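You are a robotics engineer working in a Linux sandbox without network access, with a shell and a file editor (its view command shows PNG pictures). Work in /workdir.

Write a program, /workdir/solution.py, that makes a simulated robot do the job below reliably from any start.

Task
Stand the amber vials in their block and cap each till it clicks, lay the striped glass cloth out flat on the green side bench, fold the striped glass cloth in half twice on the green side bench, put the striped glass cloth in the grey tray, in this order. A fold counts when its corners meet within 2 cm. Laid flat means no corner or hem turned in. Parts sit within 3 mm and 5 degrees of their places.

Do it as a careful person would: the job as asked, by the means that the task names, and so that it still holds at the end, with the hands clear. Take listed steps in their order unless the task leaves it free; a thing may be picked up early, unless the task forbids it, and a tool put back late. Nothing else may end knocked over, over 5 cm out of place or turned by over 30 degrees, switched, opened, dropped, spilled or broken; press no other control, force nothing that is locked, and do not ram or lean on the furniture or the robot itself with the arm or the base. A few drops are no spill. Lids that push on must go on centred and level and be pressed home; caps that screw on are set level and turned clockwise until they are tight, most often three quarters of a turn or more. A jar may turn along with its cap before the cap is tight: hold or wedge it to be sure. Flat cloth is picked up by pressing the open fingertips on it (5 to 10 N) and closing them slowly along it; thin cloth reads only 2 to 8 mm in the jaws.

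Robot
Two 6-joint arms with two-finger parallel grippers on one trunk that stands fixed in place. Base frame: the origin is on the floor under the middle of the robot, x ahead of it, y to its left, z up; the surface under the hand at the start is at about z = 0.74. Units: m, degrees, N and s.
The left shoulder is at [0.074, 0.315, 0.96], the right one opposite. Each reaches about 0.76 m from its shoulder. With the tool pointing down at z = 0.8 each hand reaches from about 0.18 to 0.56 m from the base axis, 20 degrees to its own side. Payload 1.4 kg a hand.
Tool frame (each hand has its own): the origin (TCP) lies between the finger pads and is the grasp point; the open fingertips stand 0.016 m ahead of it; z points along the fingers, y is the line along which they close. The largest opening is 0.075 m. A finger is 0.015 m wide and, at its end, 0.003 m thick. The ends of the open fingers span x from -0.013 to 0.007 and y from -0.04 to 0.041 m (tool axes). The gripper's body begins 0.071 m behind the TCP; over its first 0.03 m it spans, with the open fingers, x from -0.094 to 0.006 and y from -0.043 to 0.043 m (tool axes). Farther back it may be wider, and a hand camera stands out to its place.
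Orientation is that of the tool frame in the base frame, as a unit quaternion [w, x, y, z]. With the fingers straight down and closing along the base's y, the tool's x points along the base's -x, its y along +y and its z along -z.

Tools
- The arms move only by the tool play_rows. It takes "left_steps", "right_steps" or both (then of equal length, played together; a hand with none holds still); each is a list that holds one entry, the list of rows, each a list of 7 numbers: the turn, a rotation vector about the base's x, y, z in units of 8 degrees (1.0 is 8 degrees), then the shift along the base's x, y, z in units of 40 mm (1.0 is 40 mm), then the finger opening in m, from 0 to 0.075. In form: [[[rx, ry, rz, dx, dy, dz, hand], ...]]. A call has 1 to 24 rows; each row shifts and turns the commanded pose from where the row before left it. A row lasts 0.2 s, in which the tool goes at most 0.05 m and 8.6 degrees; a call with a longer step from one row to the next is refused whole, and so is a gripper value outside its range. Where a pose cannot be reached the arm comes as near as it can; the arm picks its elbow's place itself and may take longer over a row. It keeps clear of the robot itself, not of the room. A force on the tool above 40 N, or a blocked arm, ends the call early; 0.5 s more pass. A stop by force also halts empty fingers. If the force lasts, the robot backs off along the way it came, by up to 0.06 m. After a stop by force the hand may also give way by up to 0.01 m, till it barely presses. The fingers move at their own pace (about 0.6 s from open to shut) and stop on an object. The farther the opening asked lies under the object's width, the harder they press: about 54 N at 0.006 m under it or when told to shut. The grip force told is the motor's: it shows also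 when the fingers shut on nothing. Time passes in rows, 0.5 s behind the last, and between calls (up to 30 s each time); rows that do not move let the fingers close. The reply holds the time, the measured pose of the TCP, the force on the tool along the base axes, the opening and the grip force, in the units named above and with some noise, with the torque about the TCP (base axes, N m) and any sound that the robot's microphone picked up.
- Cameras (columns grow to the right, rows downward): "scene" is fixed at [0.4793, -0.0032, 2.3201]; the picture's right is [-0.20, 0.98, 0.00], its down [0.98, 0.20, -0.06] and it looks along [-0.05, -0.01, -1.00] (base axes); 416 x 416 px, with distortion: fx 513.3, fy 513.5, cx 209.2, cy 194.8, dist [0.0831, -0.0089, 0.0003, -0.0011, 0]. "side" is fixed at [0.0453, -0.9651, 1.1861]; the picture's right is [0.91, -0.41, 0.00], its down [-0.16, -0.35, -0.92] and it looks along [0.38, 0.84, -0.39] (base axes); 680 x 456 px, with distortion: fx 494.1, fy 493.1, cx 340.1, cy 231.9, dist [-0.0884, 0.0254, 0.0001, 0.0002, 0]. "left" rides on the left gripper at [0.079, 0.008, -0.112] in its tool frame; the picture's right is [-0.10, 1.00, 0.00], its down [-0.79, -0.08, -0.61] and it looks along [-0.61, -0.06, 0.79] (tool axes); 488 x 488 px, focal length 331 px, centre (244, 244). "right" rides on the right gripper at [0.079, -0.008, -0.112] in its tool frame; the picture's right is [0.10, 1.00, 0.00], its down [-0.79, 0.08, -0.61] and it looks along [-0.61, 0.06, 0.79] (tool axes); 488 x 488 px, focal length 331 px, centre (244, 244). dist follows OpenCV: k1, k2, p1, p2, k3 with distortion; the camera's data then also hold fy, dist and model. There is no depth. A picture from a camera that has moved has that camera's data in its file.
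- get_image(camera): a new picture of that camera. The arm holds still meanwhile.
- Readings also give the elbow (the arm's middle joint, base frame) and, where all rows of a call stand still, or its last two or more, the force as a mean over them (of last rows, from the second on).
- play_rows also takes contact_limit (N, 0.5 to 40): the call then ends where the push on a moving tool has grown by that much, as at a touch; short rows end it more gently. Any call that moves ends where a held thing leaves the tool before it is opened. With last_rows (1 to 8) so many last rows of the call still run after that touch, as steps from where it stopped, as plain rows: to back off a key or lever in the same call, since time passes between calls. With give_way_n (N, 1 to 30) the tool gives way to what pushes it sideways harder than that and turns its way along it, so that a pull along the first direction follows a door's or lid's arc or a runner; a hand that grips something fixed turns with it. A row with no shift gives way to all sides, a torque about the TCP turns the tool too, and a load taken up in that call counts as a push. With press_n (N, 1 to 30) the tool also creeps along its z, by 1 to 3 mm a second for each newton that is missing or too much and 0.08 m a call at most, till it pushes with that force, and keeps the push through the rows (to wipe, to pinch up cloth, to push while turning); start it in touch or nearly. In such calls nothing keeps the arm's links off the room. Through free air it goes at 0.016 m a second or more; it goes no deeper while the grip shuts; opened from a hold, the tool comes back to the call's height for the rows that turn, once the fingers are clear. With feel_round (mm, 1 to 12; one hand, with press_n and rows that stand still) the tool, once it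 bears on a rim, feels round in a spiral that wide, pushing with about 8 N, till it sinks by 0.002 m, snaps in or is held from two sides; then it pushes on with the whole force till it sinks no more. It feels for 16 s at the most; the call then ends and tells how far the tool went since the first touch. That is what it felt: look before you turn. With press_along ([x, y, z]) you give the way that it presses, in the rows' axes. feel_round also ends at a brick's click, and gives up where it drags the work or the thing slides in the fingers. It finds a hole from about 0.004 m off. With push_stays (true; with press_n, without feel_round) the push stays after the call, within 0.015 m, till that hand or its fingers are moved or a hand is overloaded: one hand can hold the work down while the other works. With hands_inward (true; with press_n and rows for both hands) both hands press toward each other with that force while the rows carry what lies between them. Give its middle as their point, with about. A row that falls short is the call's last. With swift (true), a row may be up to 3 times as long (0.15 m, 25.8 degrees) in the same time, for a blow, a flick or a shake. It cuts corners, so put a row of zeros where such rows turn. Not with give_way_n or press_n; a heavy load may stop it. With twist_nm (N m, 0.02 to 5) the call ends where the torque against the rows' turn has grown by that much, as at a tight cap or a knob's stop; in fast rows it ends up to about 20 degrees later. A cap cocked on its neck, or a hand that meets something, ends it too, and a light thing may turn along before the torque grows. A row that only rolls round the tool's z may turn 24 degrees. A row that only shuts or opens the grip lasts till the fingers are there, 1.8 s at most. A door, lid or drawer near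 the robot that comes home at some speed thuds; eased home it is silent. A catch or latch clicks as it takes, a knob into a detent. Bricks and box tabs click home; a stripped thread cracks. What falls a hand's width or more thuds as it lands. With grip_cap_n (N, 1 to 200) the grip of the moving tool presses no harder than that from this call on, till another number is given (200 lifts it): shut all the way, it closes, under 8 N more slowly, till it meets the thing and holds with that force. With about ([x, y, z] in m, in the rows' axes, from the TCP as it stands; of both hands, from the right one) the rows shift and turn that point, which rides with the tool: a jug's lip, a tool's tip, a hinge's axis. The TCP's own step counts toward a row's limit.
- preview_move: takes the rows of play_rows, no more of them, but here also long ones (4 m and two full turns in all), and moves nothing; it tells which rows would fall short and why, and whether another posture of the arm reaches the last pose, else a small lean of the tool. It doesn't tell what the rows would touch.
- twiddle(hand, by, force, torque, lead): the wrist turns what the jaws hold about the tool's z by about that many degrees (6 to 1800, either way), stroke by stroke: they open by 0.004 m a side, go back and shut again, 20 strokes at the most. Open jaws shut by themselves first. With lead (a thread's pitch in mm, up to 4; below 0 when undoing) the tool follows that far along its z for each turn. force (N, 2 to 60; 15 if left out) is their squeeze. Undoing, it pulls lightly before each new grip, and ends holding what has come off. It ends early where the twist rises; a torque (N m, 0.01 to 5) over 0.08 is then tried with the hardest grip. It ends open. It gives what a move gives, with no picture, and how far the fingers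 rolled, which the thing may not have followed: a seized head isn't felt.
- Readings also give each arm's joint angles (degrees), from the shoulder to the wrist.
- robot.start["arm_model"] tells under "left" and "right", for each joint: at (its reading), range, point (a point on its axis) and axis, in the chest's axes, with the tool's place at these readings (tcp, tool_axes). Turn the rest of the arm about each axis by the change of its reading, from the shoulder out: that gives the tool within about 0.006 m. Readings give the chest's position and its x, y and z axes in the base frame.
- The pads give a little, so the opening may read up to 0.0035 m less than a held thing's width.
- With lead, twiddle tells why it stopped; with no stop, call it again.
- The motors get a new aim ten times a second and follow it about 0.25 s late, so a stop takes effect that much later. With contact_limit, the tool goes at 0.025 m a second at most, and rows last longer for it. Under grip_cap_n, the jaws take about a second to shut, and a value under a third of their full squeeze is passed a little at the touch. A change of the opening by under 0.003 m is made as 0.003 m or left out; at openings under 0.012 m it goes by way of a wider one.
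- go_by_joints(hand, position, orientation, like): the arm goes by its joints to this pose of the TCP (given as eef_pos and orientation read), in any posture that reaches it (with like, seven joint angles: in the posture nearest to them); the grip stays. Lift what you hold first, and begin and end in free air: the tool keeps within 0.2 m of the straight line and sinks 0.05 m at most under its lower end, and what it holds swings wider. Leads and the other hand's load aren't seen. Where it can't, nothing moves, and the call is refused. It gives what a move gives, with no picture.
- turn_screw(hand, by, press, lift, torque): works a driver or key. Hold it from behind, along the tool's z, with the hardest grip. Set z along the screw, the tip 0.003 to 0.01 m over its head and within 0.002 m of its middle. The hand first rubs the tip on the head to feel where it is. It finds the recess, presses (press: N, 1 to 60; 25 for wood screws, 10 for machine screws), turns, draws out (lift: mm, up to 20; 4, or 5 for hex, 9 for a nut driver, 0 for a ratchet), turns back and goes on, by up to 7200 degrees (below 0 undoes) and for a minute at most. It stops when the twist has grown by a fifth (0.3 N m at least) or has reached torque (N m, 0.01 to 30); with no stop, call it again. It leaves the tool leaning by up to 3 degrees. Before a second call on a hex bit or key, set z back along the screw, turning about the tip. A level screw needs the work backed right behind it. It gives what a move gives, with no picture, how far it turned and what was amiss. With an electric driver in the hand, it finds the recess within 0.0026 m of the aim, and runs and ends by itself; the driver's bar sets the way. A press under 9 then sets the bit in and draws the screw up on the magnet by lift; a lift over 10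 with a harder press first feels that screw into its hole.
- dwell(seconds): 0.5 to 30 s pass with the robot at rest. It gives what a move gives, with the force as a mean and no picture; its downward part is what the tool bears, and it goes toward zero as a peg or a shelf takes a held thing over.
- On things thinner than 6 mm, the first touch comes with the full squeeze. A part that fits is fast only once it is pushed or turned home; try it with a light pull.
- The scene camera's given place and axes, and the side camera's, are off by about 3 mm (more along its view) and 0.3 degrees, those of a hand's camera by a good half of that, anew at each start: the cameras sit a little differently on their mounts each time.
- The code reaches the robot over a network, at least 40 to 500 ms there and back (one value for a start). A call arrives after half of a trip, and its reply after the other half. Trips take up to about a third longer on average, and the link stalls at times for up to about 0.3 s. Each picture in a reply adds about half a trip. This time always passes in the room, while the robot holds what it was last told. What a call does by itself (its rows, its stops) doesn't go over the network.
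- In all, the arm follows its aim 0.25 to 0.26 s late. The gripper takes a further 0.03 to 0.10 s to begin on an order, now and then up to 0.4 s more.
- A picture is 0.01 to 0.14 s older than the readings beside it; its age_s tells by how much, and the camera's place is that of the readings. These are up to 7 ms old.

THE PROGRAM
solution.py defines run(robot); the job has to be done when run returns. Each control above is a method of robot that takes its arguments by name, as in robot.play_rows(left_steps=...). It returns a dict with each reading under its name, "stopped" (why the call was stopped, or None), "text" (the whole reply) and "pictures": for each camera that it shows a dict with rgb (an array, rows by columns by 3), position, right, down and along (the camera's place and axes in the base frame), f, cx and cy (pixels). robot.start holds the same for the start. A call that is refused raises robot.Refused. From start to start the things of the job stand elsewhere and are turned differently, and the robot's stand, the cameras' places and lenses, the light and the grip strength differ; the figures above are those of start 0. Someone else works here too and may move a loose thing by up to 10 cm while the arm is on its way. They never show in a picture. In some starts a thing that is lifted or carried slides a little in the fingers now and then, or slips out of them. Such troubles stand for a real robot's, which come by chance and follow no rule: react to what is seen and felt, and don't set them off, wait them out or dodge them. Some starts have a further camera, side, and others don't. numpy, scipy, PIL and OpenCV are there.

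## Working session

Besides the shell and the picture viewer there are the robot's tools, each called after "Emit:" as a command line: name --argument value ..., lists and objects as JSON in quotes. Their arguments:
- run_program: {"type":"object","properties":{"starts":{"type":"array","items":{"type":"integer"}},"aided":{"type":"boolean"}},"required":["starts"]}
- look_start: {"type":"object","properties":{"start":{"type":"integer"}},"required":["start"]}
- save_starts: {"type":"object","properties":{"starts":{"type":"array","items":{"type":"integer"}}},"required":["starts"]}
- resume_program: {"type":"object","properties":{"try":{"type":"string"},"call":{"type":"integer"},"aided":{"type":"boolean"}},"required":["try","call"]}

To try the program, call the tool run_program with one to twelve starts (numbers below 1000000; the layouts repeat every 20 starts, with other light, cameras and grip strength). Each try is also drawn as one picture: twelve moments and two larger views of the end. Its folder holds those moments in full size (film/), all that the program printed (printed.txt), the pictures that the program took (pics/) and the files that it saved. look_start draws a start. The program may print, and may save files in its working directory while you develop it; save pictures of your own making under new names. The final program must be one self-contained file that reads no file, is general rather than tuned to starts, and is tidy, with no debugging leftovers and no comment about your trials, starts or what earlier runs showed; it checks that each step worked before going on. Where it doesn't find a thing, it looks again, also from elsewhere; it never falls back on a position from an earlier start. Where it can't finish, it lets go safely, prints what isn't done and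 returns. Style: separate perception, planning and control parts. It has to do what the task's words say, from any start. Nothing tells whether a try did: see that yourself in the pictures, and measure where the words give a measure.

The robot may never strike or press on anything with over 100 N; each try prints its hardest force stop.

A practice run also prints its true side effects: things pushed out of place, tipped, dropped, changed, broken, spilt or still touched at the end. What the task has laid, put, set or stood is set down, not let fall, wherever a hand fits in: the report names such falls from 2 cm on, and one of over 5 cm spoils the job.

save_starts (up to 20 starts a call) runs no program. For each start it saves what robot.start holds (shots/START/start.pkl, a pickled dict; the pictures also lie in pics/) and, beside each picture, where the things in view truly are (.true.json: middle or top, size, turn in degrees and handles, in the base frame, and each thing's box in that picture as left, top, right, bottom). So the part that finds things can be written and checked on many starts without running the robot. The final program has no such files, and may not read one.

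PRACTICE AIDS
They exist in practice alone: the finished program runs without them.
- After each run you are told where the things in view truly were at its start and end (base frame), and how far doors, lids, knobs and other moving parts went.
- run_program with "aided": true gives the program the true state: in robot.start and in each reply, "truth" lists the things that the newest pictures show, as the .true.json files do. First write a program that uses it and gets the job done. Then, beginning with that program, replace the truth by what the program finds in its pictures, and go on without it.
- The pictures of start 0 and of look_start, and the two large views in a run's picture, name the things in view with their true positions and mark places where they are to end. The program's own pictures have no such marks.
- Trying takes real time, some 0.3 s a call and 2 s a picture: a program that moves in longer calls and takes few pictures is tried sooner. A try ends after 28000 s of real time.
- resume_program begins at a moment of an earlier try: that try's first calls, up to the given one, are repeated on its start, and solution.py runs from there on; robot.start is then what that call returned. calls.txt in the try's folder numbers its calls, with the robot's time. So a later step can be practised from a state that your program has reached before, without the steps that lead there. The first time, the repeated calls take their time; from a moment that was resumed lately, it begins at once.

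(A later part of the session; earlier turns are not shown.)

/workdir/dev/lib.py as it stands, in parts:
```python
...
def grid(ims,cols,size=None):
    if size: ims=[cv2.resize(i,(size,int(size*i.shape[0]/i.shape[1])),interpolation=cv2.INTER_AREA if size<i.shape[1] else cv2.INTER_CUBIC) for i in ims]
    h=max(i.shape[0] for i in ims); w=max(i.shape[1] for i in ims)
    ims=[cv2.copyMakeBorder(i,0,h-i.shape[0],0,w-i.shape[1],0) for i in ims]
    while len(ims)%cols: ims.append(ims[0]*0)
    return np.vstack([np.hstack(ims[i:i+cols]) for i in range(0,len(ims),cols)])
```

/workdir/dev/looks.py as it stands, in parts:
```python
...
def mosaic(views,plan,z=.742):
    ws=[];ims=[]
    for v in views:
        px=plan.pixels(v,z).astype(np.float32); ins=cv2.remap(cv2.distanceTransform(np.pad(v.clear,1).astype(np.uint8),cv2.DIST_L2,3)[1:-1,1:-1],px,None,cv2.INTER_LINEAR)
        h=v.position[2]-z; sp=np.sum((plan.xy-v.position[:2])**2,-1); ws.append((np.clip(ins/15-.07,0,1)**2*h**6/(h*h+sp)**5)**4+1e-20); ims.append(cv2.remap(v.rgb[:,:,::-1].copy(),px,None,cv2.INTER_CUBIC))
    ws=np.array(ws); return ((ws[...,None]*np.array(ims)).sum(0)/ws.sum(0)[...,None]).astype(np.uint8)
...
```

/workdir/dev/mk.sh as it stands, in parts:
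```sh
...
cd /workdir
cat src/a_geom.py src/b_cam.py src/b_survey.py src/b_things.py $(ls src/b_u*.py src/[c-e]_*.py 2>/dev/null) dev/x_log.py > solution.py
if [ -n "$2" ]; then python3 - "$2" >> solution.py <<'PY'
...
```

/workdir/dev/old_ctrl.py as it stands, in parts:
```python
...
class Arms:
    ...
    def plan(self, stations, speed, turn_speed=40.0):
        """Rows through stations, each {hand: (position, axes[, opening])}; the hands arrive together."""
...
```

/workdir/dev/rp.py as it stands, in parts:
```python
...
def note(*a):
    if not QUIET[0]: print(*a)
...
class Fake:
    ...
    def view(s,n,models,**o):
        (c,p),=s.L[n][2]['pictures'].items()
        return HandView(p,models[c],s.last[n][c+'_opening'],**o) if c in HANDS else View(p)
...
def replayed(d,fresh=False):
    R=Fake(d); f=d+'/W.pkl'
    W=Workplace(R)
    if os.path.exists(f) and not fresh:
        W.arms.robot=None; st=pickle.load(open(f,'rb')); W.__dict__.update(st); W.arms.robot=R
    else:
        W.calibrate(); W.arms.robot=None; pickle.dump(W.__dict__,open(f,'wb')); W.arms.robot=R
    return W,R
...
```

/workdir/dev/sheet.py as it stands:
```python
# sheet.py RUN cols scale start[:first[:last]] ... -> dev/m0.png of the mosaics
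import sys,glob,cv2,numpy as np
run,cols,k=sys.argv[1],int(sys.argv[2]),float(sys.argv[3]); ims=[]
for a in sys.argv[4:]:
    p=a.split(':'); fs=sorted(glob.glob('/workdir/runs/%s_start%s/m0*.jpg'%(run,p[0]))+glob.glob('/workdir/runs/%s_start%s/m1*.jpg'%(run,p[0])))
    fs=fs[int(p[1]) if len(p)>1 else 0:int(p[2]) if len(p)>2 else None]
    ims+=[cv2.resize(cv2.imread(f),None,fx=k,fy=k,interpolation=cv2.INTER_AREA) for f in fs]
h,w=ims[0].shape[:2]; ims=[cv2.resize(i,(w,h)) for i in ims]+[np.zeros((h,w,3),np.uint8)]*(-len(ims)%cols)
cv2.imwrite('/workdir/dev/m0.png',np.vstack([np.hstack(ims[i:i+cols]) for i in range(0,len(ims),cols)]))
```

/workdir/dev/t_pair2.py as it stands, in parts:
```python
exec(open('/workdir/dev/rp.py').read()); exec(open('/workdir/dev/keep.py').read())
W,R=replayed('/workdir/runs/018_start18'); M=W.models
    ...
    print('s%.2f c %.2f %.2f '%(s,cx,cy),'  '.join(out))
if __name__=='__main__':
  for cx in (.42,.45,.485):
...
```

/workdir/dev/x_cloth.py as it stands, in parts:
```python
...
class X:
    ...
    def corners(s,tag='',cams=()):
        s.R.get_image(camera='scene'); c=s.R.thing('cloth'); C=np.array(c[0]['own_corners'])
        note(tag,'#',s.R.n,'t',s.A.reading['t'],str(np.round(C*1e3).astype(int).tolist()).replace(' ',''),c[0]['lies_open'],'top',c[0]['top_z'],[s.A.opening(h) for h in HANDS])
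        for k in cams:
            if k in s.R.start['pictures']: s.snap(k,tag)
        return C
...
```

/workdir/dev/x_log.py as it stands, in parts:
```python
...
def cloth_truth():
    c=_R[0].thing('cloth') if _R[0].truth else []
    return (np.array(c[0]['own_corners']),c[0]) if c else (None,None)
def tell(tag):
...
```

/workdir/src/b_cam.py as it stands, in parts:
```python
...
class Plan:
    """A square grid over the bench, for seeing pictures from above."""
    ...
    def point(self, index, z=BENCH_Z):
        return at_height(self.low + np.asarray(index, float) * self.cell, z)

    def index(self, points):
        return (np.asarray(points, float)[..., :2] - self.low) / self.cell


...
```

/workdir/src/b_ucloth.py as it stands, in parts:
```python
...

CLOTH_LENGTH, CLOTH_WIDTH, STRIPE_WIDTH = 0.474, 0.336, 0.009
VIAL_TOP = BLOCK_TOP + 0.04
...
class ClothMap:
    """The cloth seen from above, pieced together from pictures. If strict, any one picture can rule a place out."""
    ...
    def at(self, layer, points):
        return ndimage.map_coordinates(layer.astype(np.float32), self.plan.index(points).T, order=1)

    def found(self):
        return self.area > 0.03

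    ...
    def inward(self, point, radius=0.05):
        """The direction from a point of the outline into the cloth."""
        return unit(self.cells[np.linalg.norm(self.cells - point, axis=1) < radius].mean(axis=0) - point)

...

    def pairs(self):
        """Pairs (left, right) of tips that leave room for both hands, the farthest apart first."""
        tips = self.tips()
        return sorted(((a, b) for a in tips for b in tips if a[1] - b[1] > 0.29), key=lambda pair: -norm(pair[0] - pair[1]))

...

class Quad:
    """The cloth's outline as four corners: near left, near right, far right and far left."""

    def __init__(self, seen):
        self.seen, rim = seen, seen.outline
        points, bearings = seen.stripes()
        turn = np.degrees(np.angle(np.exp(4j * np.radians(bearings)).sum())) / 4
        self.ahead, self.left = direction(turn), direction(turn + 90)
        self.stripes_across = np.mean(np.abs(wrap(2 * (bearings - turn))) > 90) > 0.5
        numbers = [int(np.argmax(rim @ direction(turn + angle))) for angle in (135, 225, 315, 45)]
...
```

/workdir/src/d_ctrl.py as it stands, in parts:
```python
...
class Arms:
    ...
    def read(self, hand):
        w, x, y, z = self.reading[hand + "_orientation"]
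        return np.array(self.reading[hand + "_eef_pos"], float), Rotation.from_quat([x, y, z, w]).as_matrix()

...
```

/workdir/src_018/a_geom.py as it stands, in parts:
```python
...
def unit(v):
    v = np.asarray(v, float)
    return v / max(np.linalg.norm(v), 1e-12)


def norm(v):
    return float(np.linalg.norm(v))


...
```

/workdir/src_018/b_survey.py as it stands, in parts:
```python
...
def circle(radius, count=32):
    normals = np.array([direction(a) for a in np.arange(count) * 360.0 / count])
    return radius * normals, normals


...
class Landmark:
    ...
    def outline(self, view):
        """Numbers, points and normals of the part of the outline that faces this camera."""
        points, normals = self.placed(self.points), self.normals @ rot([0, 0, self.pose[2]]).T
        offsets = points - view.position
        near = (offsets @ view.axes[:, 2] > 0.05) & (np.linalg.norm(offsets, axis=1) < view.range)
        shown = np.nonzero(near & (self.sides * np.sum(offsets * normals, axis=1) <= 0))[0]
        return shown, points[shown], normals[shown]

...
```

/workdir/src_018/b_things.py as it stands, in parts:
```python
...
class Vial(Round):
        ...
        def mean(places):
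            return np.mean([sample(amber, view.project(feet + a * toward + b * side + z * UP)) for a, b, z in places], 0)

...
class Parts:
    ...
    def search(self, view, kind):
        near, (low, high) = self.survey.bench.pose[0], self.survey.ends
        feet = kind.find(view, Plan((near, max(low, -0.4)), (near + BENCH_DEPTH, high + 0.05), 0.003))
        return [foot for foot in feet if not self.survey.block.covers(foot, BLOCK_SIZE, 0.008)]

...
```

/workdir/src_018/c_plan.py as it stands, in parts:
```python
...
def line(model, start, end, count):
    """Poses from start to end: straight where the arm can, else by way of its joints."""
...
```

```bash
cd /workdir && cat > dev/t_hung.py <<'E'
import re,sys,glob,numpy as np
for d in sorted(glob.glob('/workdir/runs/%s_start*'%sys.argv[1])):
    L=open(d+'/note.txt',errors='ignore').read().split('VIALS')[-1].split('\n'); out=[]
    for i,l in enumerate(L):
        if l.startswith('T hung'):
            C=np.array(eval(re.search(r'\[\[.*\]\]',l).group())); out.append('H%d'%(568-(C[:,2].min()-740)))
        if l.startswith('  taut'): out.append(v[0]+l.split()[2][2:4])
        if l.startswith('V '): v=l.split()[1]
        if l.startswith('T look'): out.append('(%s)'%l.split(' top')[0].split()[-1][2:4])
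        if l.startswith('TROUBLE'): out.append('!')
    print(d[-3:],' '.join(out)[:230])
E
python3 dev/t_hung.py 020; python3 - <<'E'
import pickle,numpy as np
np.set_printoptions(precision=3,suppress=True)
l,x=pickle.load(open('/workdir/dev/spheres.pkl','rb')); print(l); print(x)
E
cat dev/rp.py; cat dev/t_edge.py
```

```text
120 (23) H460 (36) p40 (43) e44 (68) e42 (95) e41 (83) e42 (98) ! (98) ! (98) ! (98) ! (98)
123 (24) H424 (3) H461 (29) p44 (42) p53 (54) p51 (51) p54 (41) p56 (57) H533 (34) p57 (43) p57 (42) p57 (41) p57 (39) H519 (34) (34)
125 (28) ! (28) ! (28) ! (28) ! (28) H482 (3) H469 (34) p45 (35) e36 (49) p46 (51) H377 (27) p43 (42) e44 (64) e46 (67) e47 (65) e43 ! (69) (69)
127 (24) H546 (33) p50 (48) p50 (48) p50 (53) p54 (56) p54 (58) e41 (86) e38 (68) e29 (71) e37 (68) H418 (29) p36 (71) (71)
128 (26) H557 (46) e45 (57) e42 (95) e40 (91) e43 (77) e41 (77) H504 (38) p52 (52) p54 (56) e46 (78) e40 (86) e43 (9) e41 (88) ! (88) ! (88) ! (88) ! (88)
129 (25) H484 (34) H432 (33) p40 (4) p43 (57) p47 (5) e33 (68) e28 (61) e40 (82) e33 (73) e37 (8) ! (8) ! (8)
130 (25) H518 (34) p41 (41) p48 (41) e43 (48) e42 (89) e41 (92) e40 (91) ! (91) ! (91) ! (91) ! (91)
133 (25) H441 (31) H406 (27) p45 (52) e42 (59) e34 (66) e40 (67) e35 (67) e42 (7) H469 (32) p45 (31) p43 (34) p39 (32) p41 (44) e41 (49) (49)
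134 (26) H467 (36) p50 (56) p52 (54) p53 (54) p52 (54) H537 (45) ! (45) ! (45) ! (45) ! (45) ! (45) ! (45) ! (45) ! (45) ! (45) ! (45) ! (45) ! (45) ! (45) ! (45) ! (45) ! (45) ! (45) ! (45) (45)
136 (24) H485 (39) p41 (42) e37 (55) e40 (88) e39 (8) ! (83) e41 (9) ! (9) ! (9) ! (9) ! (9)
138 (27) H492 (34) p45 (49) e40 (69) ! (72) e41 (73) ! (75) H493 (34) e37 (77) ! (77) ! (7) e32 (61) H450 (28) p44 (49) e40 (58) e41 (67) (67)
139 (27) H494 (35) H464 (3) p46 (49) e42 (74) ! (73) e40 (91) e42 (83) e45 (97) ! (97) ! (97) ! (97) ! (97) !
[0, 0, 1, 1, 1, 1, 2, 2, 3, 3, 3, 3, 3, 3]
[[ 0.041 -0.     0.156  0.05 ]
 [ 0.013 -0.001  0.25   0.062]
 [-0.032  0.05   0.021  0.042]
 [-0.019 -0.068  0.04   0.02 ]
 [-0.056 -0.001  0.139  0.045]
 [-0.047 -0.051  0.254  0.011]
 [ 0.012 -0.     0.011  0.056]
 [-0.045 -0.002  0.07   0.046]
 [-0.025 -0.027 -0.117  0.004]
 [-0.038  0.004 -0.118  0.005]
 [ 0.098 -0.011 -0.112  0.011]
 [-0.122  0.051 -0.059  0.002]
 [-0.063 -0.029 -0.093  0.016]
 [-0.044 -0.02   0.025  0.021]]
# replay helpers: W,R = replayed(rundir) gives a calibrated Workplace; R.view(n) gives the picture of call n
exec(open('/workdir/dev/lib.py').read())
for _f in sorted(glob.glob('/workdir/src/[a-e]_*.py')): exec(compile(open(_f).read(),_f,'exec'))
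import time
QUIET=[not os.environ.get("V")]
def note(*a):
    if not QUIET[0]: print(*a)
def dbg(*a,**k): pass
def truth_near(p): return ''
class Fake:
    class Refused(Exception): pass
    def __init__(s,d):
        s.d=d; s.L,P=loadpics(d); s.n=0; s.last={}; s.truths={}
        for i,c,p,last,t in P: s.L[i][2]['pictures'][c]=p; s.last[i]=last; s.truths[i]=t
        s.start=s.L[0][2]
    def __getattr__(s,name):
        def f(**k):
            if name=='go_by_joints' and s.L[s.n+1][0]!=name: return s.L[s.n][2]
            s.n+=1; assert s.L[s.n][0]==name,(s.n,name,s.L[s.n][0]); return s.L[s.n][2]
        return f
    def view(s,n,models,**o):
        (c,p),=s.L[n][2]['pictures'].items()
        return HandView(p,models[c],s.last[n][c+'_opening'],**o) if c in HANDS else View(p)
    def views(s,models,cams=HANDS,first=1,**o):
        for n in range(first,len(s.L)):
            if s.L[n][0]=='get_image' and s.L[n][1]['camera'] in cams: yield n,s.view(n,models,**o)
def replayed(d,fresh=False):
    R=Fake(d); f=d+'/W.pkl'
    W=Workplace(R)
    if os.path.exists(f) and not fresh:
        W.arms.robot=None; st=pickle.load(open(f,'rb')); W.__dict__.update(st); W.arms.robot=R
    else:
        W.calibrate(); W.arms.robot=None; pickle.dump(W.__dict__,open(f,'wb')); W.arms.robot=R
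    return W,R
def dots(im,px,col,r=1):
    for q in px: cv2.circle(im,tuple(int(round(a)) for a in np.clip(q,-99,1999)),r,col,-1)
__name__='x'; exec(open('/workdir/dev/looks.py').read())
E=pickle.load(open('/workdir/dev/looks_%s.pkl'%sys.argv[1],'rb')); ims=[]; half=.32
for i in map(int,sys.argv[2:]):
    e=E[i]; W,V=state(e)
    if not V: continue
    t=time.time(); m=ClothMap(V,W.survey); ed=m.long_edges(); q=Quad(m); ml=q.midline(); t=time.time()-t
    c=(m.outline.max(0)+m.outline.min(0))/2; plan=Plan(c[:2]-(half*.8,half),c[:2]+(half*.8,half),half/150); im=mosaic(V,plan); f=lambda p:tuple(plan.index(p)[::-1].astype(int).tolist())
    for p in m.outline[::2]: cv2.circle(im,f(p),0,(255,0,0),-1)
    for p in m.tips(): cv2.circle(im,f(p),3,(0,0,0),1)
    for k,p in enumerate(e['C']): cv2.circle(im,f(p),6,(0,255,255) if k in(1,2) else (255,0,255),1)
    for s in (1,-1):
        b=[x for x in ed if x[3]==s]
        if b: b=max(b,key=lambda x:x[0]); cv2.line(im,f(b[1]),f(b[2]),(0,255,0) if s>0 else (255,255,0),2)
    if m.area>.85: cv2.line(im,f(ml[0]),f(ml[1]),(0,0,0),1)
    cv2.putText(im,'%d: %d:%d %.2f %.2f %s'%(i,e['s'],e['n'],e['open'],m.area,'flat'*int(q.is_flat())),(4,14),0,.45,(0,255,255),1); ims.append(im[:238,:300])
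    print(i,'%.1fs'%t,np.round(q.sides*1e3),np.round(q.angles),'%.0f %.0f'%(q.bulge*1e3,q.dent*1e3),[(round(float(x[0]),2),x[3]) for x in ed])
cv2.imwrite('/workdir/dev/m0.png',grid(ims,5))
```

```bash
cd /workdir && cat > dev/maps.py <<'E'
# maps.py RUN: caches the ClothMaps of all looks of a run in dev/maps_RUN.pkl
exec(open('/workdir/dev/rp.py').read())
def build(run):
    out=[]
    for d in sorted(glob.glob('/workdir/runs/%s_start*'%run)):
        if not os.path.exists(d+'/looks.pkl'): continue
        W,R=replayed(d); s=int(d.split('start')[-1]); last=None
        for e in pickle.load(open(d+'/looks.pkl','rb')):
            if last is not None and e['C'] is not None and abs(e['C']-last).max()<.004: continue
            last=e['C']; W.survey.tray.pose,W.survey.block.pose=e['tray'],e['block']
            m=ClothMap([R.view(n,W.models) for n in e['ns']],copy.copy(W.survey)); m.survey=None
            if not m.found(): continue
            m.cover,m.red=m.cover.astype(np.float16),m.red.astype(np.float16); m.plan.xy=m.plan.xy.astype(np.float32)
            out.append(dict(e,s=s,d=d,m=m.__dict__,plan=m.plan.__dict__)); del out[-1]['m']['plan']
    pickle.dump(out,open('/workdir/dev/maps_%s.pkl'%run,'wb')); print(len(out))
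def maps(run):
    E=pickle.load(open('/workdir/dev/maps_%s.pkl'%run,'rb'))
    for e in E:
        m=ClothMap.__new__(ClothMap); m.__dict__.update(e['m']); m.plan=Plan.__new__(Plan); m.plan.__dict__.update(e['plan']); m.cover,m.red=m.cover.astype(np.float32),m.red.astype(np.float32); e['m']=m
    return E
def picture(e,k=.42):
    m=e['m']; im=cv2.imread(e['d']+'/m%04d.jpg'%e['n']); c=(m.outline.max(0)+m.outline.min(0))/2
    im=cv2.resize(im,None,fx=k,fy=k,interpolation=cv2.INTER_AREA)
    return im,lambda p:(int((p[1]-c[1]+.325)*1000*k),int((p[0]-c[0]+.25)*1000*k))
if __name__=='__main__': build(sys.argv[1])
E
grep -n "class Plan" -A22 src/b_*.py | head -40; time python3 dev/maps.py 020
```

```text
src/b_cam.py:104:class Plan:
src/b_cam.py-105-    """A square grid over the bench, for seeing pictures from above."""
src/b_cam.py-106-
src/b_cam.py-107-    def __init__(self, low, high, cell):
src/b_cam.py-108-        self.low, self.cell = np.asarray(low, float)[:2], cell
src/b_cam.py-109-        self.xy = np.stack(np.meshgrid(*(np.arange(low[i], high[i], cell) for i in (0, 1)), indexing="ij"), axis=-1)
src/b_cam.py-110-
src/b_cam.py-111-    def pixels(self, view, z):
src/b_cam.py-112-        return view.project(np.dstack([self.xy, np.full(self.xy.shape[:2], z)]))
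src/b_cam.py-113-
src/b_cam.py-114-    def point(self, index, z=BENCH_Z):
src/b_cam.py-115-        return at_height(self.low + np.asarray(index, float) * self.cell, z)
src/b_cam.py-116-
src/b_cam.py-117-    def index(self, points):
src/b_cam.py-118-        return (np.asarray(points, float)[..., :2] - self.low) / self.cell
src/b_cam.py-119-
src/b_cam.py-120-
src/b_cam.py-121-def trace_edges(view, image, points, normals, reach, tangents=None):
src/b_cam.py-122-    """Searches across a projected outline for where the image rises outward, or a list of images changes either way.
src/b_cam.py-123-
src/b_cam.py-124-    Gives those pixels, the directions of the search and which of them were found."""
src/b_cam.py-125-    start = view.project(points)
src/b_cam.py-126-    along = view.project(points + 1e-4 * (np.cross(UP, normals) if tangents is None else tangents)) - start
141
real	1m29.098s
user	1m26.077s
sys	0m4.127s
```

```bash
cd /workdir && python3 - <<'E'
s=open('src/b_ucloth.py').read()
s=s.replace('''class Quad:
''','''class Corner:
    """A place where the outline sticks out, and how well it matches a corner of the cloth that lies open."""

    def __init__(self, seen, number):
        rim = np.roll(seen.outline, -number, axis=0)
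        self.point, self.inward, self.match = rim[0], seen.inward(rim[0]), 0.0
        self.long = self.short = self.red_hem = None
        legs = [part[:np.argmax(far > 0.055)][4:] for part in (rim, rim[::-1]) for far in [np.linalg.norm(part - rim[0], axis=1)]]
        if min(map(len, legs)) < 8:
            return
        middles = [leg.mean(axis=0) for leg in legs]
        ways = [unit(np.linalg.svd(leg - middle)[2][0]) for leg, middle in zip(legs, middles)]
        ways = [way * np.sign(way @ (middle - rim[0])) for way, middle in zip(ways, middles)]
        skew = abs(np.degrees(np.arcsin(np.clip(ways[0] @ ways[1], -1, 1))))
        if skew > 35 or unit(ways[0] + ways[1]) @ self.inward < 0.5:
            return
        vertex = middles[0] + ways[0] * np.linalg.lstsq(np.column_stack([ways[0], -ways[1]]), middles[1] - middles[0], rcond=None)[0][0]
        crooked = max(np.std(np.cross(leg, way)[:, 2]) for leg, way in zip(legs, ways))
        u, v = (grid.reshape(-1, 1) for grid in np.meshgrid(np.arange(0.006, 0.056, 0.004), np.arange(0.002, 0.072, 0.002)))
        fits = []
        for long, red_hem, shift in np.ndindex(2, 2, 3):
            first = (STRIPE_PITCH - STRIPE_WIDTH / 2, STRIPE_WIDTH / 2)[red_hem] + 0.003 * (shift - 1)
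            stripes = np.exp(-(((v[:, 0] - first + STRIPE_PITCH / 2) % STRIPE_PITCH - STRIPE_PITCH / 2) / 0.005) ** 2) * (red_hem | (v[:, 0] > 0.02))
            red = np.clip(seen.at(seen.red, vertex + u * ways[long] + v * ways[1 - long]), 0.1, 0.5)
            fits.append((np.corrcoef(stripes, red + 1e-9 * u[:, 0])[0, 1], long, red_hem))
        likeness, long, red_hem = max(fits)
        self.long, self.short, self.red_hem = ways[long], ways[1 - long], bool(red_hem)
        self.detail = (likeness, skew, crooked * 1e3, norm(vertex - rim[0]) * 1e3)
        self.match = likeness - max(skew - 10, 0) / 100 - 100 * max(crooked - 0.0012, 0) - 25 * max(norm(vertex - rim[0]) - 0.005, 0)


class Quad:
''')
s=s.replace("CLOTH_LENGTH, CLOTH_WIDTH, STRIPE_WIDTH = 0.474, 0.336, 0.009","CLOTH_LENGTH, CLOTH_WIDTH, STRIPE_WIDTH, STRIPE_PITCH = 0.474, 0.336, 0.009, 0.056")
s=s.replace('''    def pairs(self):''','''    def corners(self):
        """The places where the outline turns sharply outward, the farthest from the middle first."""
        rim, middle = self.outline, self.cells.mean(axis=0)
        back, on = (unit_rows(np.roll(rim, shift, axis=0) - rim) for shift in (11, -11))
        sharp = np.sum(back * on, axis=1) - 2 * (self.at(self.mask, rim + 0.008 * unit_rows(back + on)) < 0.5)
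        numbers = np.nonzero((sharp > -0.7) & (sharp + 1e-9 * np.arange(len(rim)) >= ndimage.maximum_filter1d(sharp + 1e-9 * np.arange(len(rim)), 25, mode="wrap")))[0]
        return sorted((Corner(self, number) for number in numbers), key=lambda corner: -norm(corner.point - middle))

    def pairs(self):''')
open('src/b_ucloth.py','w').write(s)
s=open('src/a_geom.py').read()
s=s.replace('''def norm(v):''','''def unit_rows(rows):
    return rows / np.maximum(np.linalg.norm(rows, axis=1, keepdims=True), 1e-12)


def norm(v):''')
open('src/a_geom.py','w').write(s)
E
cat > dev/t_cor.py <<'E'
__name__='x'; exec(open('/workdir/dev/maps.py').read())
E=maps(sys.argv[1]); rows=[]; t=time.time()
for i,e in enumerate(E):
    for c in e['m'].corners():
        d=np.linalg.norm(e['C'][:,:2]-c.point[:2],axis=1); k=d.argmin()
        rows.append((c.match,d[k]*1e3,(k in(0,3))==c.red_hem,i))
print((time.time()-t)/len(E))
rows=np.array(rows,float)
for a,b in ((-9,0),(0,.01),(.01,.3),(.3,.45),(.45,.55),(.55,.65),(.65,.75),(.75,.85),(.85,1)):
    r=rows[(rows[:,0]>=a)&(rows[:,0]<b)]; print(a,b,len(r),'d<12 %.2f d<25 %.2f d<45 %.2f type %.2f'%((r[:,1]<12).mean(),(r[:,1]<25).mean(),(r[:,1]<45).mean(),r[:,2].mean()) if len(r) else '')
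print([(int(r[3]),round(r[0],2),int(r[1])) for r in rows if r[0]>.6 and r[1]>15])
E
python3 dev/t_cor.py 020
```

```text
0.010522007096743754
-9 0 138 d<12 0.24 d<25 0.35 d<45 0.54 type 0.52
0 0.01 228 d<12 0.27 d<25 0.32 d<45 0.48 type 0.03
0.01 0.3 78 d<12 0.15 d<25 0.24 d<45 0.40 type 0.68
0.3 0.45 39 d<12 0.49 d<25 0.59 d<45 0.77 type 0.74
0.45 0.55 17 d<12 0.29 d<25 0.41 d<45 0.59 type 0.71
0.55 0.65 25 d<12 0.64 d<25 0.80 d<45 0.88 type 0.80
0.65 0.75 14 d<12 0.64 d<25 0.86 d<45 0.93 type 0.79
0.75 0.85 32 d<12 0.75 d<25 0.84 d<45 0.91 type 0.97
0.85 1 100 d<12 0.97 d<25 0.98 d<45 0.99 type 1.00
[(10, np.float64(0.71), 117), (12, np.float64(0.61), 19), (31, np.float64(0.88), 30), (31, np.float64(0.76), 23), (37, np.float64(0.82), 53), (44, np.float64(0.94), 24), (60, np.float64(0.79), 40), (66, np.float64(0.79), 144), (72, np.float64(0.65), 36), (83, np.float64(0.65), 15), (107, np.float64(0.6), 95), (111, np.float64(0.6), 15), (121, np.float64(0.8), 90), (124, np.float64(0.77), 15), (132, np.float64(0.85), 74), (137, np.float64(0.78), 25)]
```

```bash
cd /workdir && cat > dev/t_cor2.py <<'E'
__name__='x'; exec(open('/workdir/dev/maps.py').read())
E=maps(sys.argv[1]); lo,hi=map(float,sys.argv[2:4]); ims=[]
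for i,e in enumerate(E):
    if not lo<e['m'].area<hi: continue
    im,f=picture(e,.36); im[:10,:90]=0
    for c in e['m'].corners():
        if c.match>.5:
            col=(0,0,255) if c.red_hem else (255,255,255); cv2.line(im,f(c.point),f(c.point+.08*c.long),col,2); cv2.putText(im,'%d'%(c.match*100),f(c.point-.035*c.inward+(0.01,-.02,0)),0,.4,(0,0,0),1)
    cv2.putText(im,'%d %d:%d %.2f'%(i,e['s'],e['n'],e['m'].area),(2,9),0,.35,(0,255,255),1); ims.append(im[:180,:234])
cv2.imwrite('/workdir/dev/m0.png',grid(ims[:64],8)); print(len(ims))
E
python3 dev/t_cor2.py 020 .52 1.1
```

```text
68
```

View /workdir/dev/m0.png

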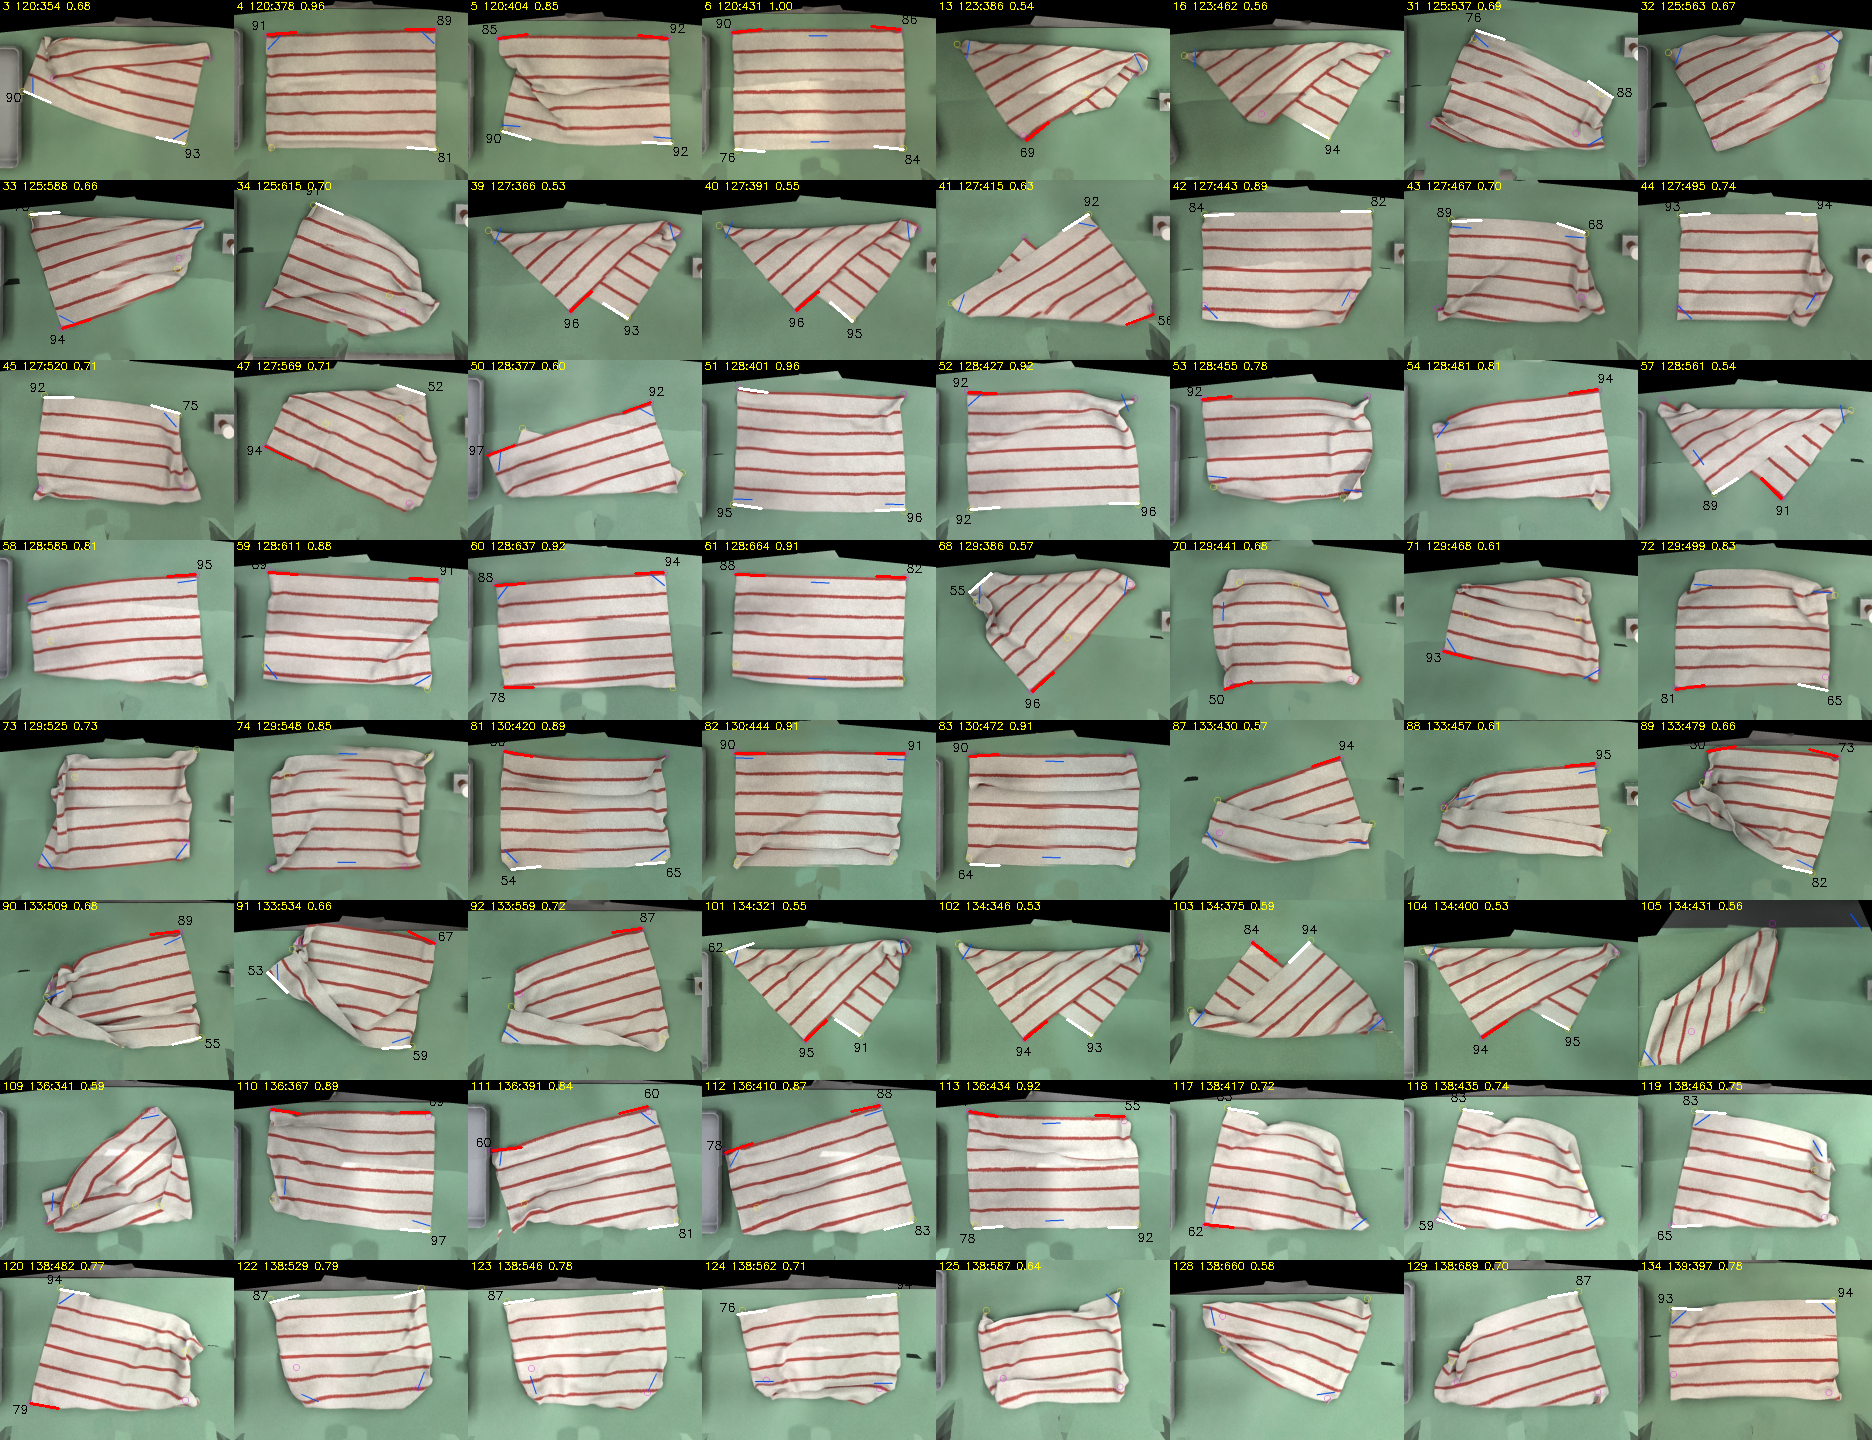

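```bash
cd /workdir && awk '/T look # 467/,/T look # 520/' runs/020_start127/note.txt | cut -c1-230; ls runs/020_start127/*side* 2>/dev/null | head -3; for s in 120 123 125 127 128 129 130 133 134 136 138 139; do ls runs/020_start$s/s*taut_side.png 2>/dev/null | sed 's/.*start//; s/_taut.*//' | tr '\n' ' '; done
```

```text
T look # 467 t None [[577,-273,741],[331,-235,756],[369,139,743],[546,126,741]] 0.68 top 0.769 d01,32,03,12,02,13 249 177 400 376 461 420
Q 0.70 [367. 279. 458. 231.] [119. 116.  65.  90.] 21 18  [(0.67, 1), (0.94, -1), (0.95, -1)]
V edge {'along': 1, 'unpinch': 1, 'wide': 0.05, 'side': -1, 'taut': 0.024}
  pressed ('l', array([-1.,  2.,  1.]), array([-5.,  0.]), np.float64(12.9)) ('r', array([-0., -1.,  0.]), array([-5.,  0.]), np.float64(9.6))
  lifted ('l', 0.0021) ('r', 0.0025)
  taut 0.333 0.299
T taut # 480 t None [[424,-256,856],[413,-224,1092],[379,85,1023],[445,132,847]] 0.19 top 1.124 d01,32,03,12,02,13 238 193 388 318 382 433
  lay -1.0 hang 0.318 run 0.423
  pressed ('l', array([  3., -16.,   2.]), array([0., 0.]), np.float64(7.8)) ('r', array([ 7., 11.,  3.]), array([0., 0.]), np.float64(9.1))
T look # 495 t None [[540,-258,741],[279,-252,746],[287,100,741],[509,127,747]] 0.71 top 0.779 d01,32,03,12,02,13 261 223 386 352 438 443
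Q 0.74 [374. 290. 355. 310.] [100.  93.  84. 109.] 64 20  [(0.64, -1), (0.7, 1), (0.76, -1)]
V edge {'along': 0, 'unpinch': 0, 'wide': 0.05, 'side': -1, 'taut': 0.0}
  pressed ('l', array([-1.,  1., -1.]), array([58.,  0.]), np.float64(12.6)) ('r', array([ 0., -0., -0.]), array([-44.,   0.]), np.float64(9.2))
  lifted ('l', 0.002) ('r', 0.0033)
  taut 0.397 0.376
T taut # 509 t None [[415,-240,1107],[400,-233,847],[423,131,863],[445,162,1034]] 0.13 top 1.12 d01,32,03,12,02,13 260 175 409 365 444 439
  lay 1.0 hang 0.318 run 0.363
T look # 520 t None [[582,-244,751],[323,-231,747],[377,141,741],[580,157,741]] 0.68 top 0.773 d01,32,03,12,02,13 259 203 401 375 436 465
runs/020_start127/s278_hung_side.png
runs/020_start127/s303_taut_side.png
runs/020_start127/s328_taut_side.png
120/s312 120/s338 120/s366 120/s388 120/s416 123/s338 123/s372 123/s398 123/s425 123/s450 123/s501 123/s524 123/s553 123/s576 125/s400 125/s423 125/s451 125/s499 125/s525 125/s551 125/s576 125/s600 127/s303 127/s328 127/s353 127/s379 127/s403 127/s427 127/s455 127/s479 127/s508 127/s556 128/s362 128/s388 128/s412 128/s439 128/s469 128/s520 128/s549 128/s573 128/s595 128/s622 128/s648 129/s348 129/s373 129/s404 129/s429 129/s452 129/s480 129/s512 129/s536 130/s335 130/s358 130/s381 130/s407 130/s432 130/s456 133/s415 133/s441 133/s467 133/s493 133/s522 133/s546 133/s593 133/s617 133/s640 133/s665 133/s690 134/s308 134/s334 134/s360 134/s388 136/s301 136/s329 136/s354 136/s379 136/s421 138/s378 138/s404 138/s447 138/s517 138/s574 138/s623 138/s645 138/s673 139/s358 139/s385 139/s428 139/s454 139/s479 
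```

```bash
cd /workdir && python3 dev/sides.py 020 6 1.15 127:427 127:455 127:479 127:508 120:366 120:388 120:416 130:407 130:432 130:456 128:412 128:439 128:595 128:622 139:428 139:454 139:479 138:574
```

```text
(no output)
```

View /workdir/dev/m0.png

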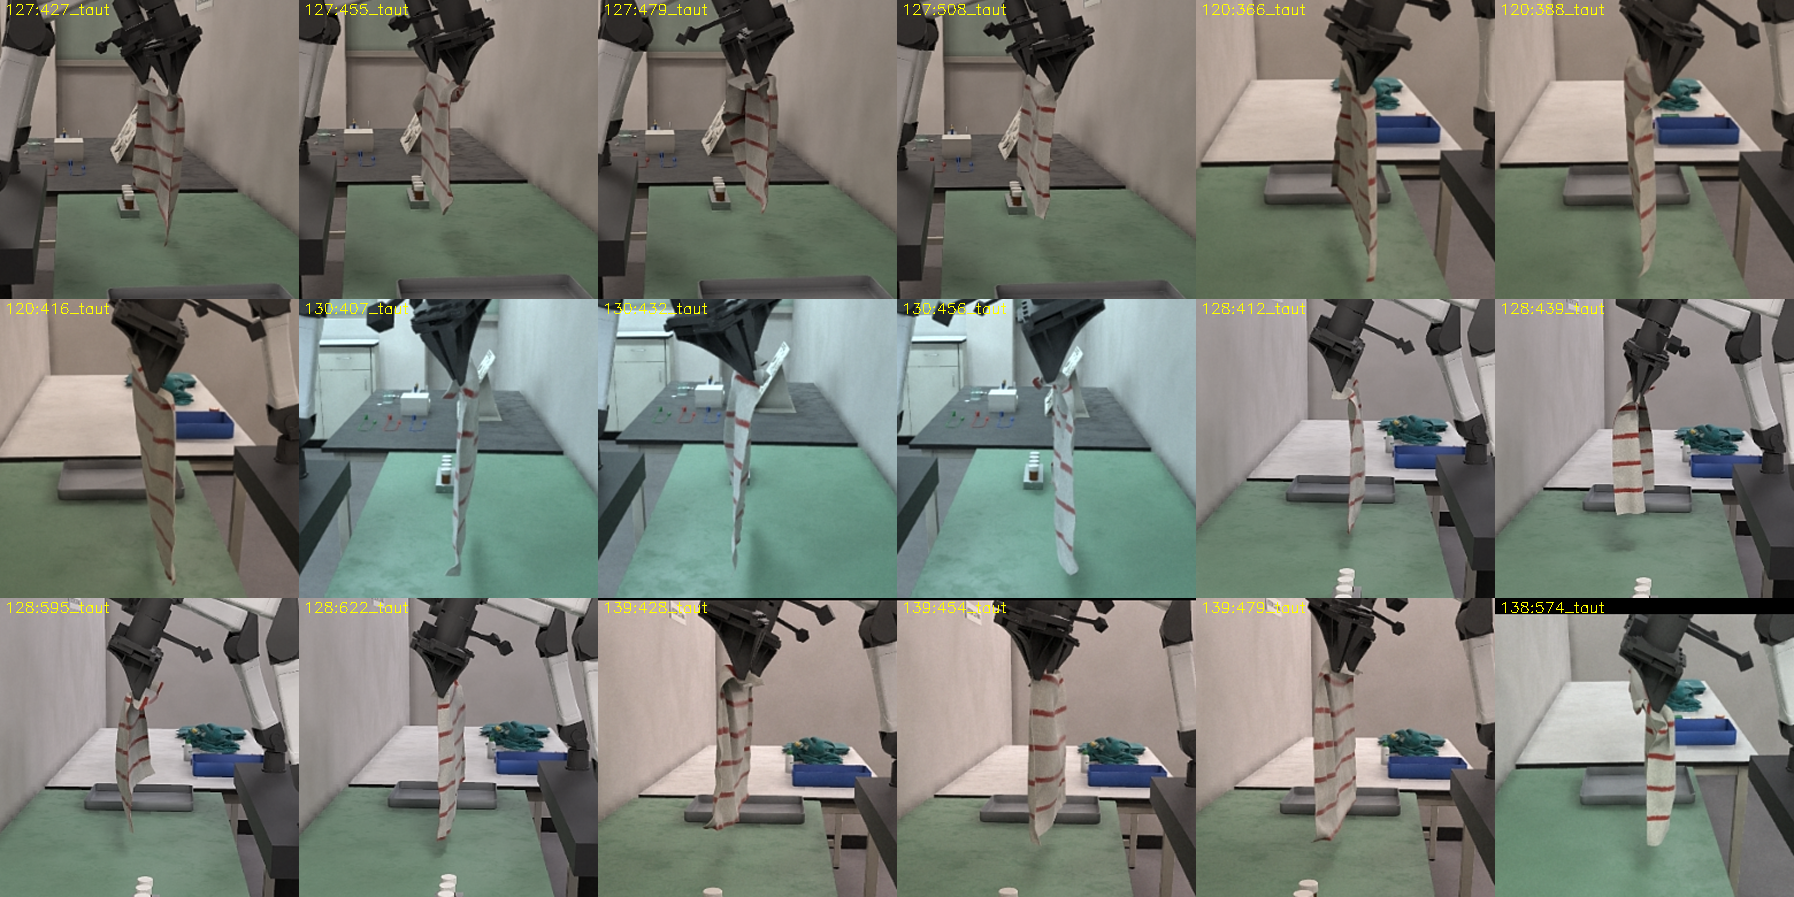

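```bash
cd /workdir && cat > dev/t_seam.py <<'E'
import pickle,numpy as np,glob
for s,n in ((123,325),(123,437),(139,466),(127,289),(125,412),(120,431)):
    d='runs/020_start%d'%s; L=pickle.load(open(d+'/log.pkl','rb')); e=[e for e in pickle.load(open(d+'/looks.pkl','rb')) if e['n']==n][0]; out=[]
    for k in e['ns']:
        c=L[k][1]['camera']; p=L[k][2]['pictures'][c]; j=max(i for i in range(k) if L[i][0]=='play_rows'); r=L[j][2]
        out.append('%s d%.0f age%.2f q%s%s'%(c[0],1e3*(np.linalg.norm(np.array(p['position'])-r[c+'_eef_pos'])-.137),p.get('age_s',-1),np.round(r[c+'_joint angles'])[[0,1,3,4,5,6]].astype(int).tolist(),r['stopped'] or ''))
    print(s,n,*out)
E
python3 dev/t_seam.py; grep -n "def find_bench_ends" -A14 src/b_survey.py; grep -n "class HandView" -A32 src/b_cam.py; python3 dev/sheet.py 020 4 .6 123:2:3 123:6:7 127:1:2 125:7:8
```

```text
123 325 l d-1 age0.04 q[38, 6, 82, 82, 92, 38] r d1 age0.03 q[18, -5, 98, 82, 93, 16] l d-0 age0.03 q[26, 33, 51, 80, 95, 26] r d0 age0.02 q[12, 22, 71, 75, 94, 9]
123 437 l d0 age0.04 q[38, 6, 85, 81, 92, 38] r d2 age0.05 q[18, -6, 98, 82, 94, 16] l d0 age0.04 q[26, 33, 51, 81, 95, 26] r d1 age0.04 q[12, 21, 71, 75, 95, 10]
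139 466 l d1 age0.04 q[37, 7, 83, 81, 93, 34] r d1 age0.05 q[18, -3, 94, 82, 92, 19] l d-0 age0.04 q[26, 34, 50, 82, 96, 21] r d1 age0.03 q[12, 25, 64, 76, 94, 12]
127 289 l d1 age0.05 q[35, 9, 83, 84, 91, 34] r d1 age0.03 q[15, -3, 93, 82, 89, 20] l d1 age0.05 q[27, 28, 61, 76, 96, 25] r d1 age0.04 q[10, 25, 62, 77, 90, 15]
125 412 l d1 age0.10 q[46, 11, 81, 82, 97, 47] r d2 age0.09 q[7, 2, 89, 84, 91, 9] l d1 age0.07 q[32, 35, 50, 81, 99, 33] r d1 age0.07 q[4, 32, 51, 82, 91, 7]
120 431 l d1 age0.11 q[38, 2, 92, 79, 96, 40] r d1 age0.10 q[16, 0, 92, 84, 91, 19] l d0 age0.09 q[26, 27, 63, 75, 98, 27] r d1 age0.10 q[11, 29, 58, 81, 92, 14]
114:def find_bench_ends(views, near):
115-    """The lowest and the highest y at which the pictures show the bench."""
116-    plan = Plan((near + 0.05, -1.2), (near + BENCH_DEPTH - 0.05, 1.3), 0.01)
117-    bare = np.any([greenness(view, plan.pixels(view, BENCH_Z)) > 0.6 for view in views], axis=0)
118-    return plan.xy[0, np.nonzero(largest(ndimage.binary_opening(bare, iterations=3)).any(axis=0))[0][[0, -1]], 1]
119-
120-
121-def find_box(view, size, z, yaws):
122-    """Best match, as (score, pose), for a rectangle of this size that is not green and has bare bench round it."""
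123-    plan, pixels = WHOLE_BENCH, WHOLE_BENCH.pixels(view, z)
124-    level = greenness(view, pixels)
125-    lit = np.clip((sample(view.light, pixels) - view.bench_light + 1.0) / 0.5, 0, 1)
126-    bare = np.nan_to_num(np.clip(2 * level - 0.9, -0.5, 0.5)).astype(np.float32)
127-    solid = np.where(bare < 0, -bare * lit * (sample(view.red, pixels) < 0.3), -bare).astype(np.float32)
128-    reach = int(0.7 * np.hypot(*size) / plan.cell)
70:class HandView(View):
71-    """A hand camera's picture. Its pose follows the arm's calibration; the gripper is masked out."""
72-
73-    range = 0.8
74-
75-    def __init__(self, picture, model, opening, border=7):
76-        super().__init__(picture)
77-        self.model, self.opening, self.play = model, opening, np.zeros(6)
78-        tool = self.axes @ model.seat[1].T
79-        self.joints = model.solve(self.position - tool @ model.seat[0], tool)[0]
80-        for slab in gripper_slabs(opening):
81-            cv2.fillConvexPoly(self.clear, cv2.convexHull(self.project(slab, model.true_seat()).astype(np.int32)), 0)
82-        self.clear[380:] = 0
83-        self.clear = cv2.erode(self.clear, np.ones((2 * border + 1,) * 2, np.uint8))
84-        self.measure_colours()
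85-        self.refresh()
86-
87-    def refresh(self):
88-        self.tool = self.model.pose(self.joints + self.play)
89-        self.position, self.axes = self.model.camera(*self.tool)
90-        return self
91-
92-
93-def sample(image, pixels, outside=0.0):
94-    pixels = np.asarray(pixels, float)
95-    return ndimage.map_coordinates(image, [pixels[..., 1], pixels[..., 0]], order=1, cval=outside)
96-
97-
98-def greenness(view, pixels):
99-    """1 on the bare bench, 0 on things that are not green, nan where the picture does not tell."""
100-    level = np.clip(sample(view.green, pixels) / view.bench_green, 0.0, 1.0)
101-    return np.where(sample(view.clear, pixels) > 0.99, level, np.nan)
102-
```

```bash
cd /workdir && cat > dev/t_seam2.py <<'E'
__name__='x'; exec(open('/workdir/dev/looks.py').read())
ims=[]
for s,n in ((123,437),(125,412)):
    d='/workdir/runs/020_start%d'%s; W,R=replayed(d); e=[e for e in pickle.load(open(d+'/looks.pkl','rb')) if e['n']==n][0]
    plan=Plan((.15,-.4),(.75,.35),.002)
    for k in e['ns'][:4]:
        v=R.view(k,W.models); im=mosaic([v],plan)
        for p in e['C']: cv2.circle(im,tuple(plan.index(p)[::-1].astype(int).tolist()),5,(0,255,255),1)
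        t=[t for t in R.truths[k] if 'cloth' in t['name']]
        for p in t[0]['own_corners'] if t else []: cv2.circle(im,tuple(plan.index(p)[::-1].astype(int).tolist()),3,(255,0,0),1)
        ims.append(im)
cv2.imwrite('/workdir/dev/m0.png',grid(ims,4))
E
python3 dev/t_seam2.py
```

```text
(no output)
```

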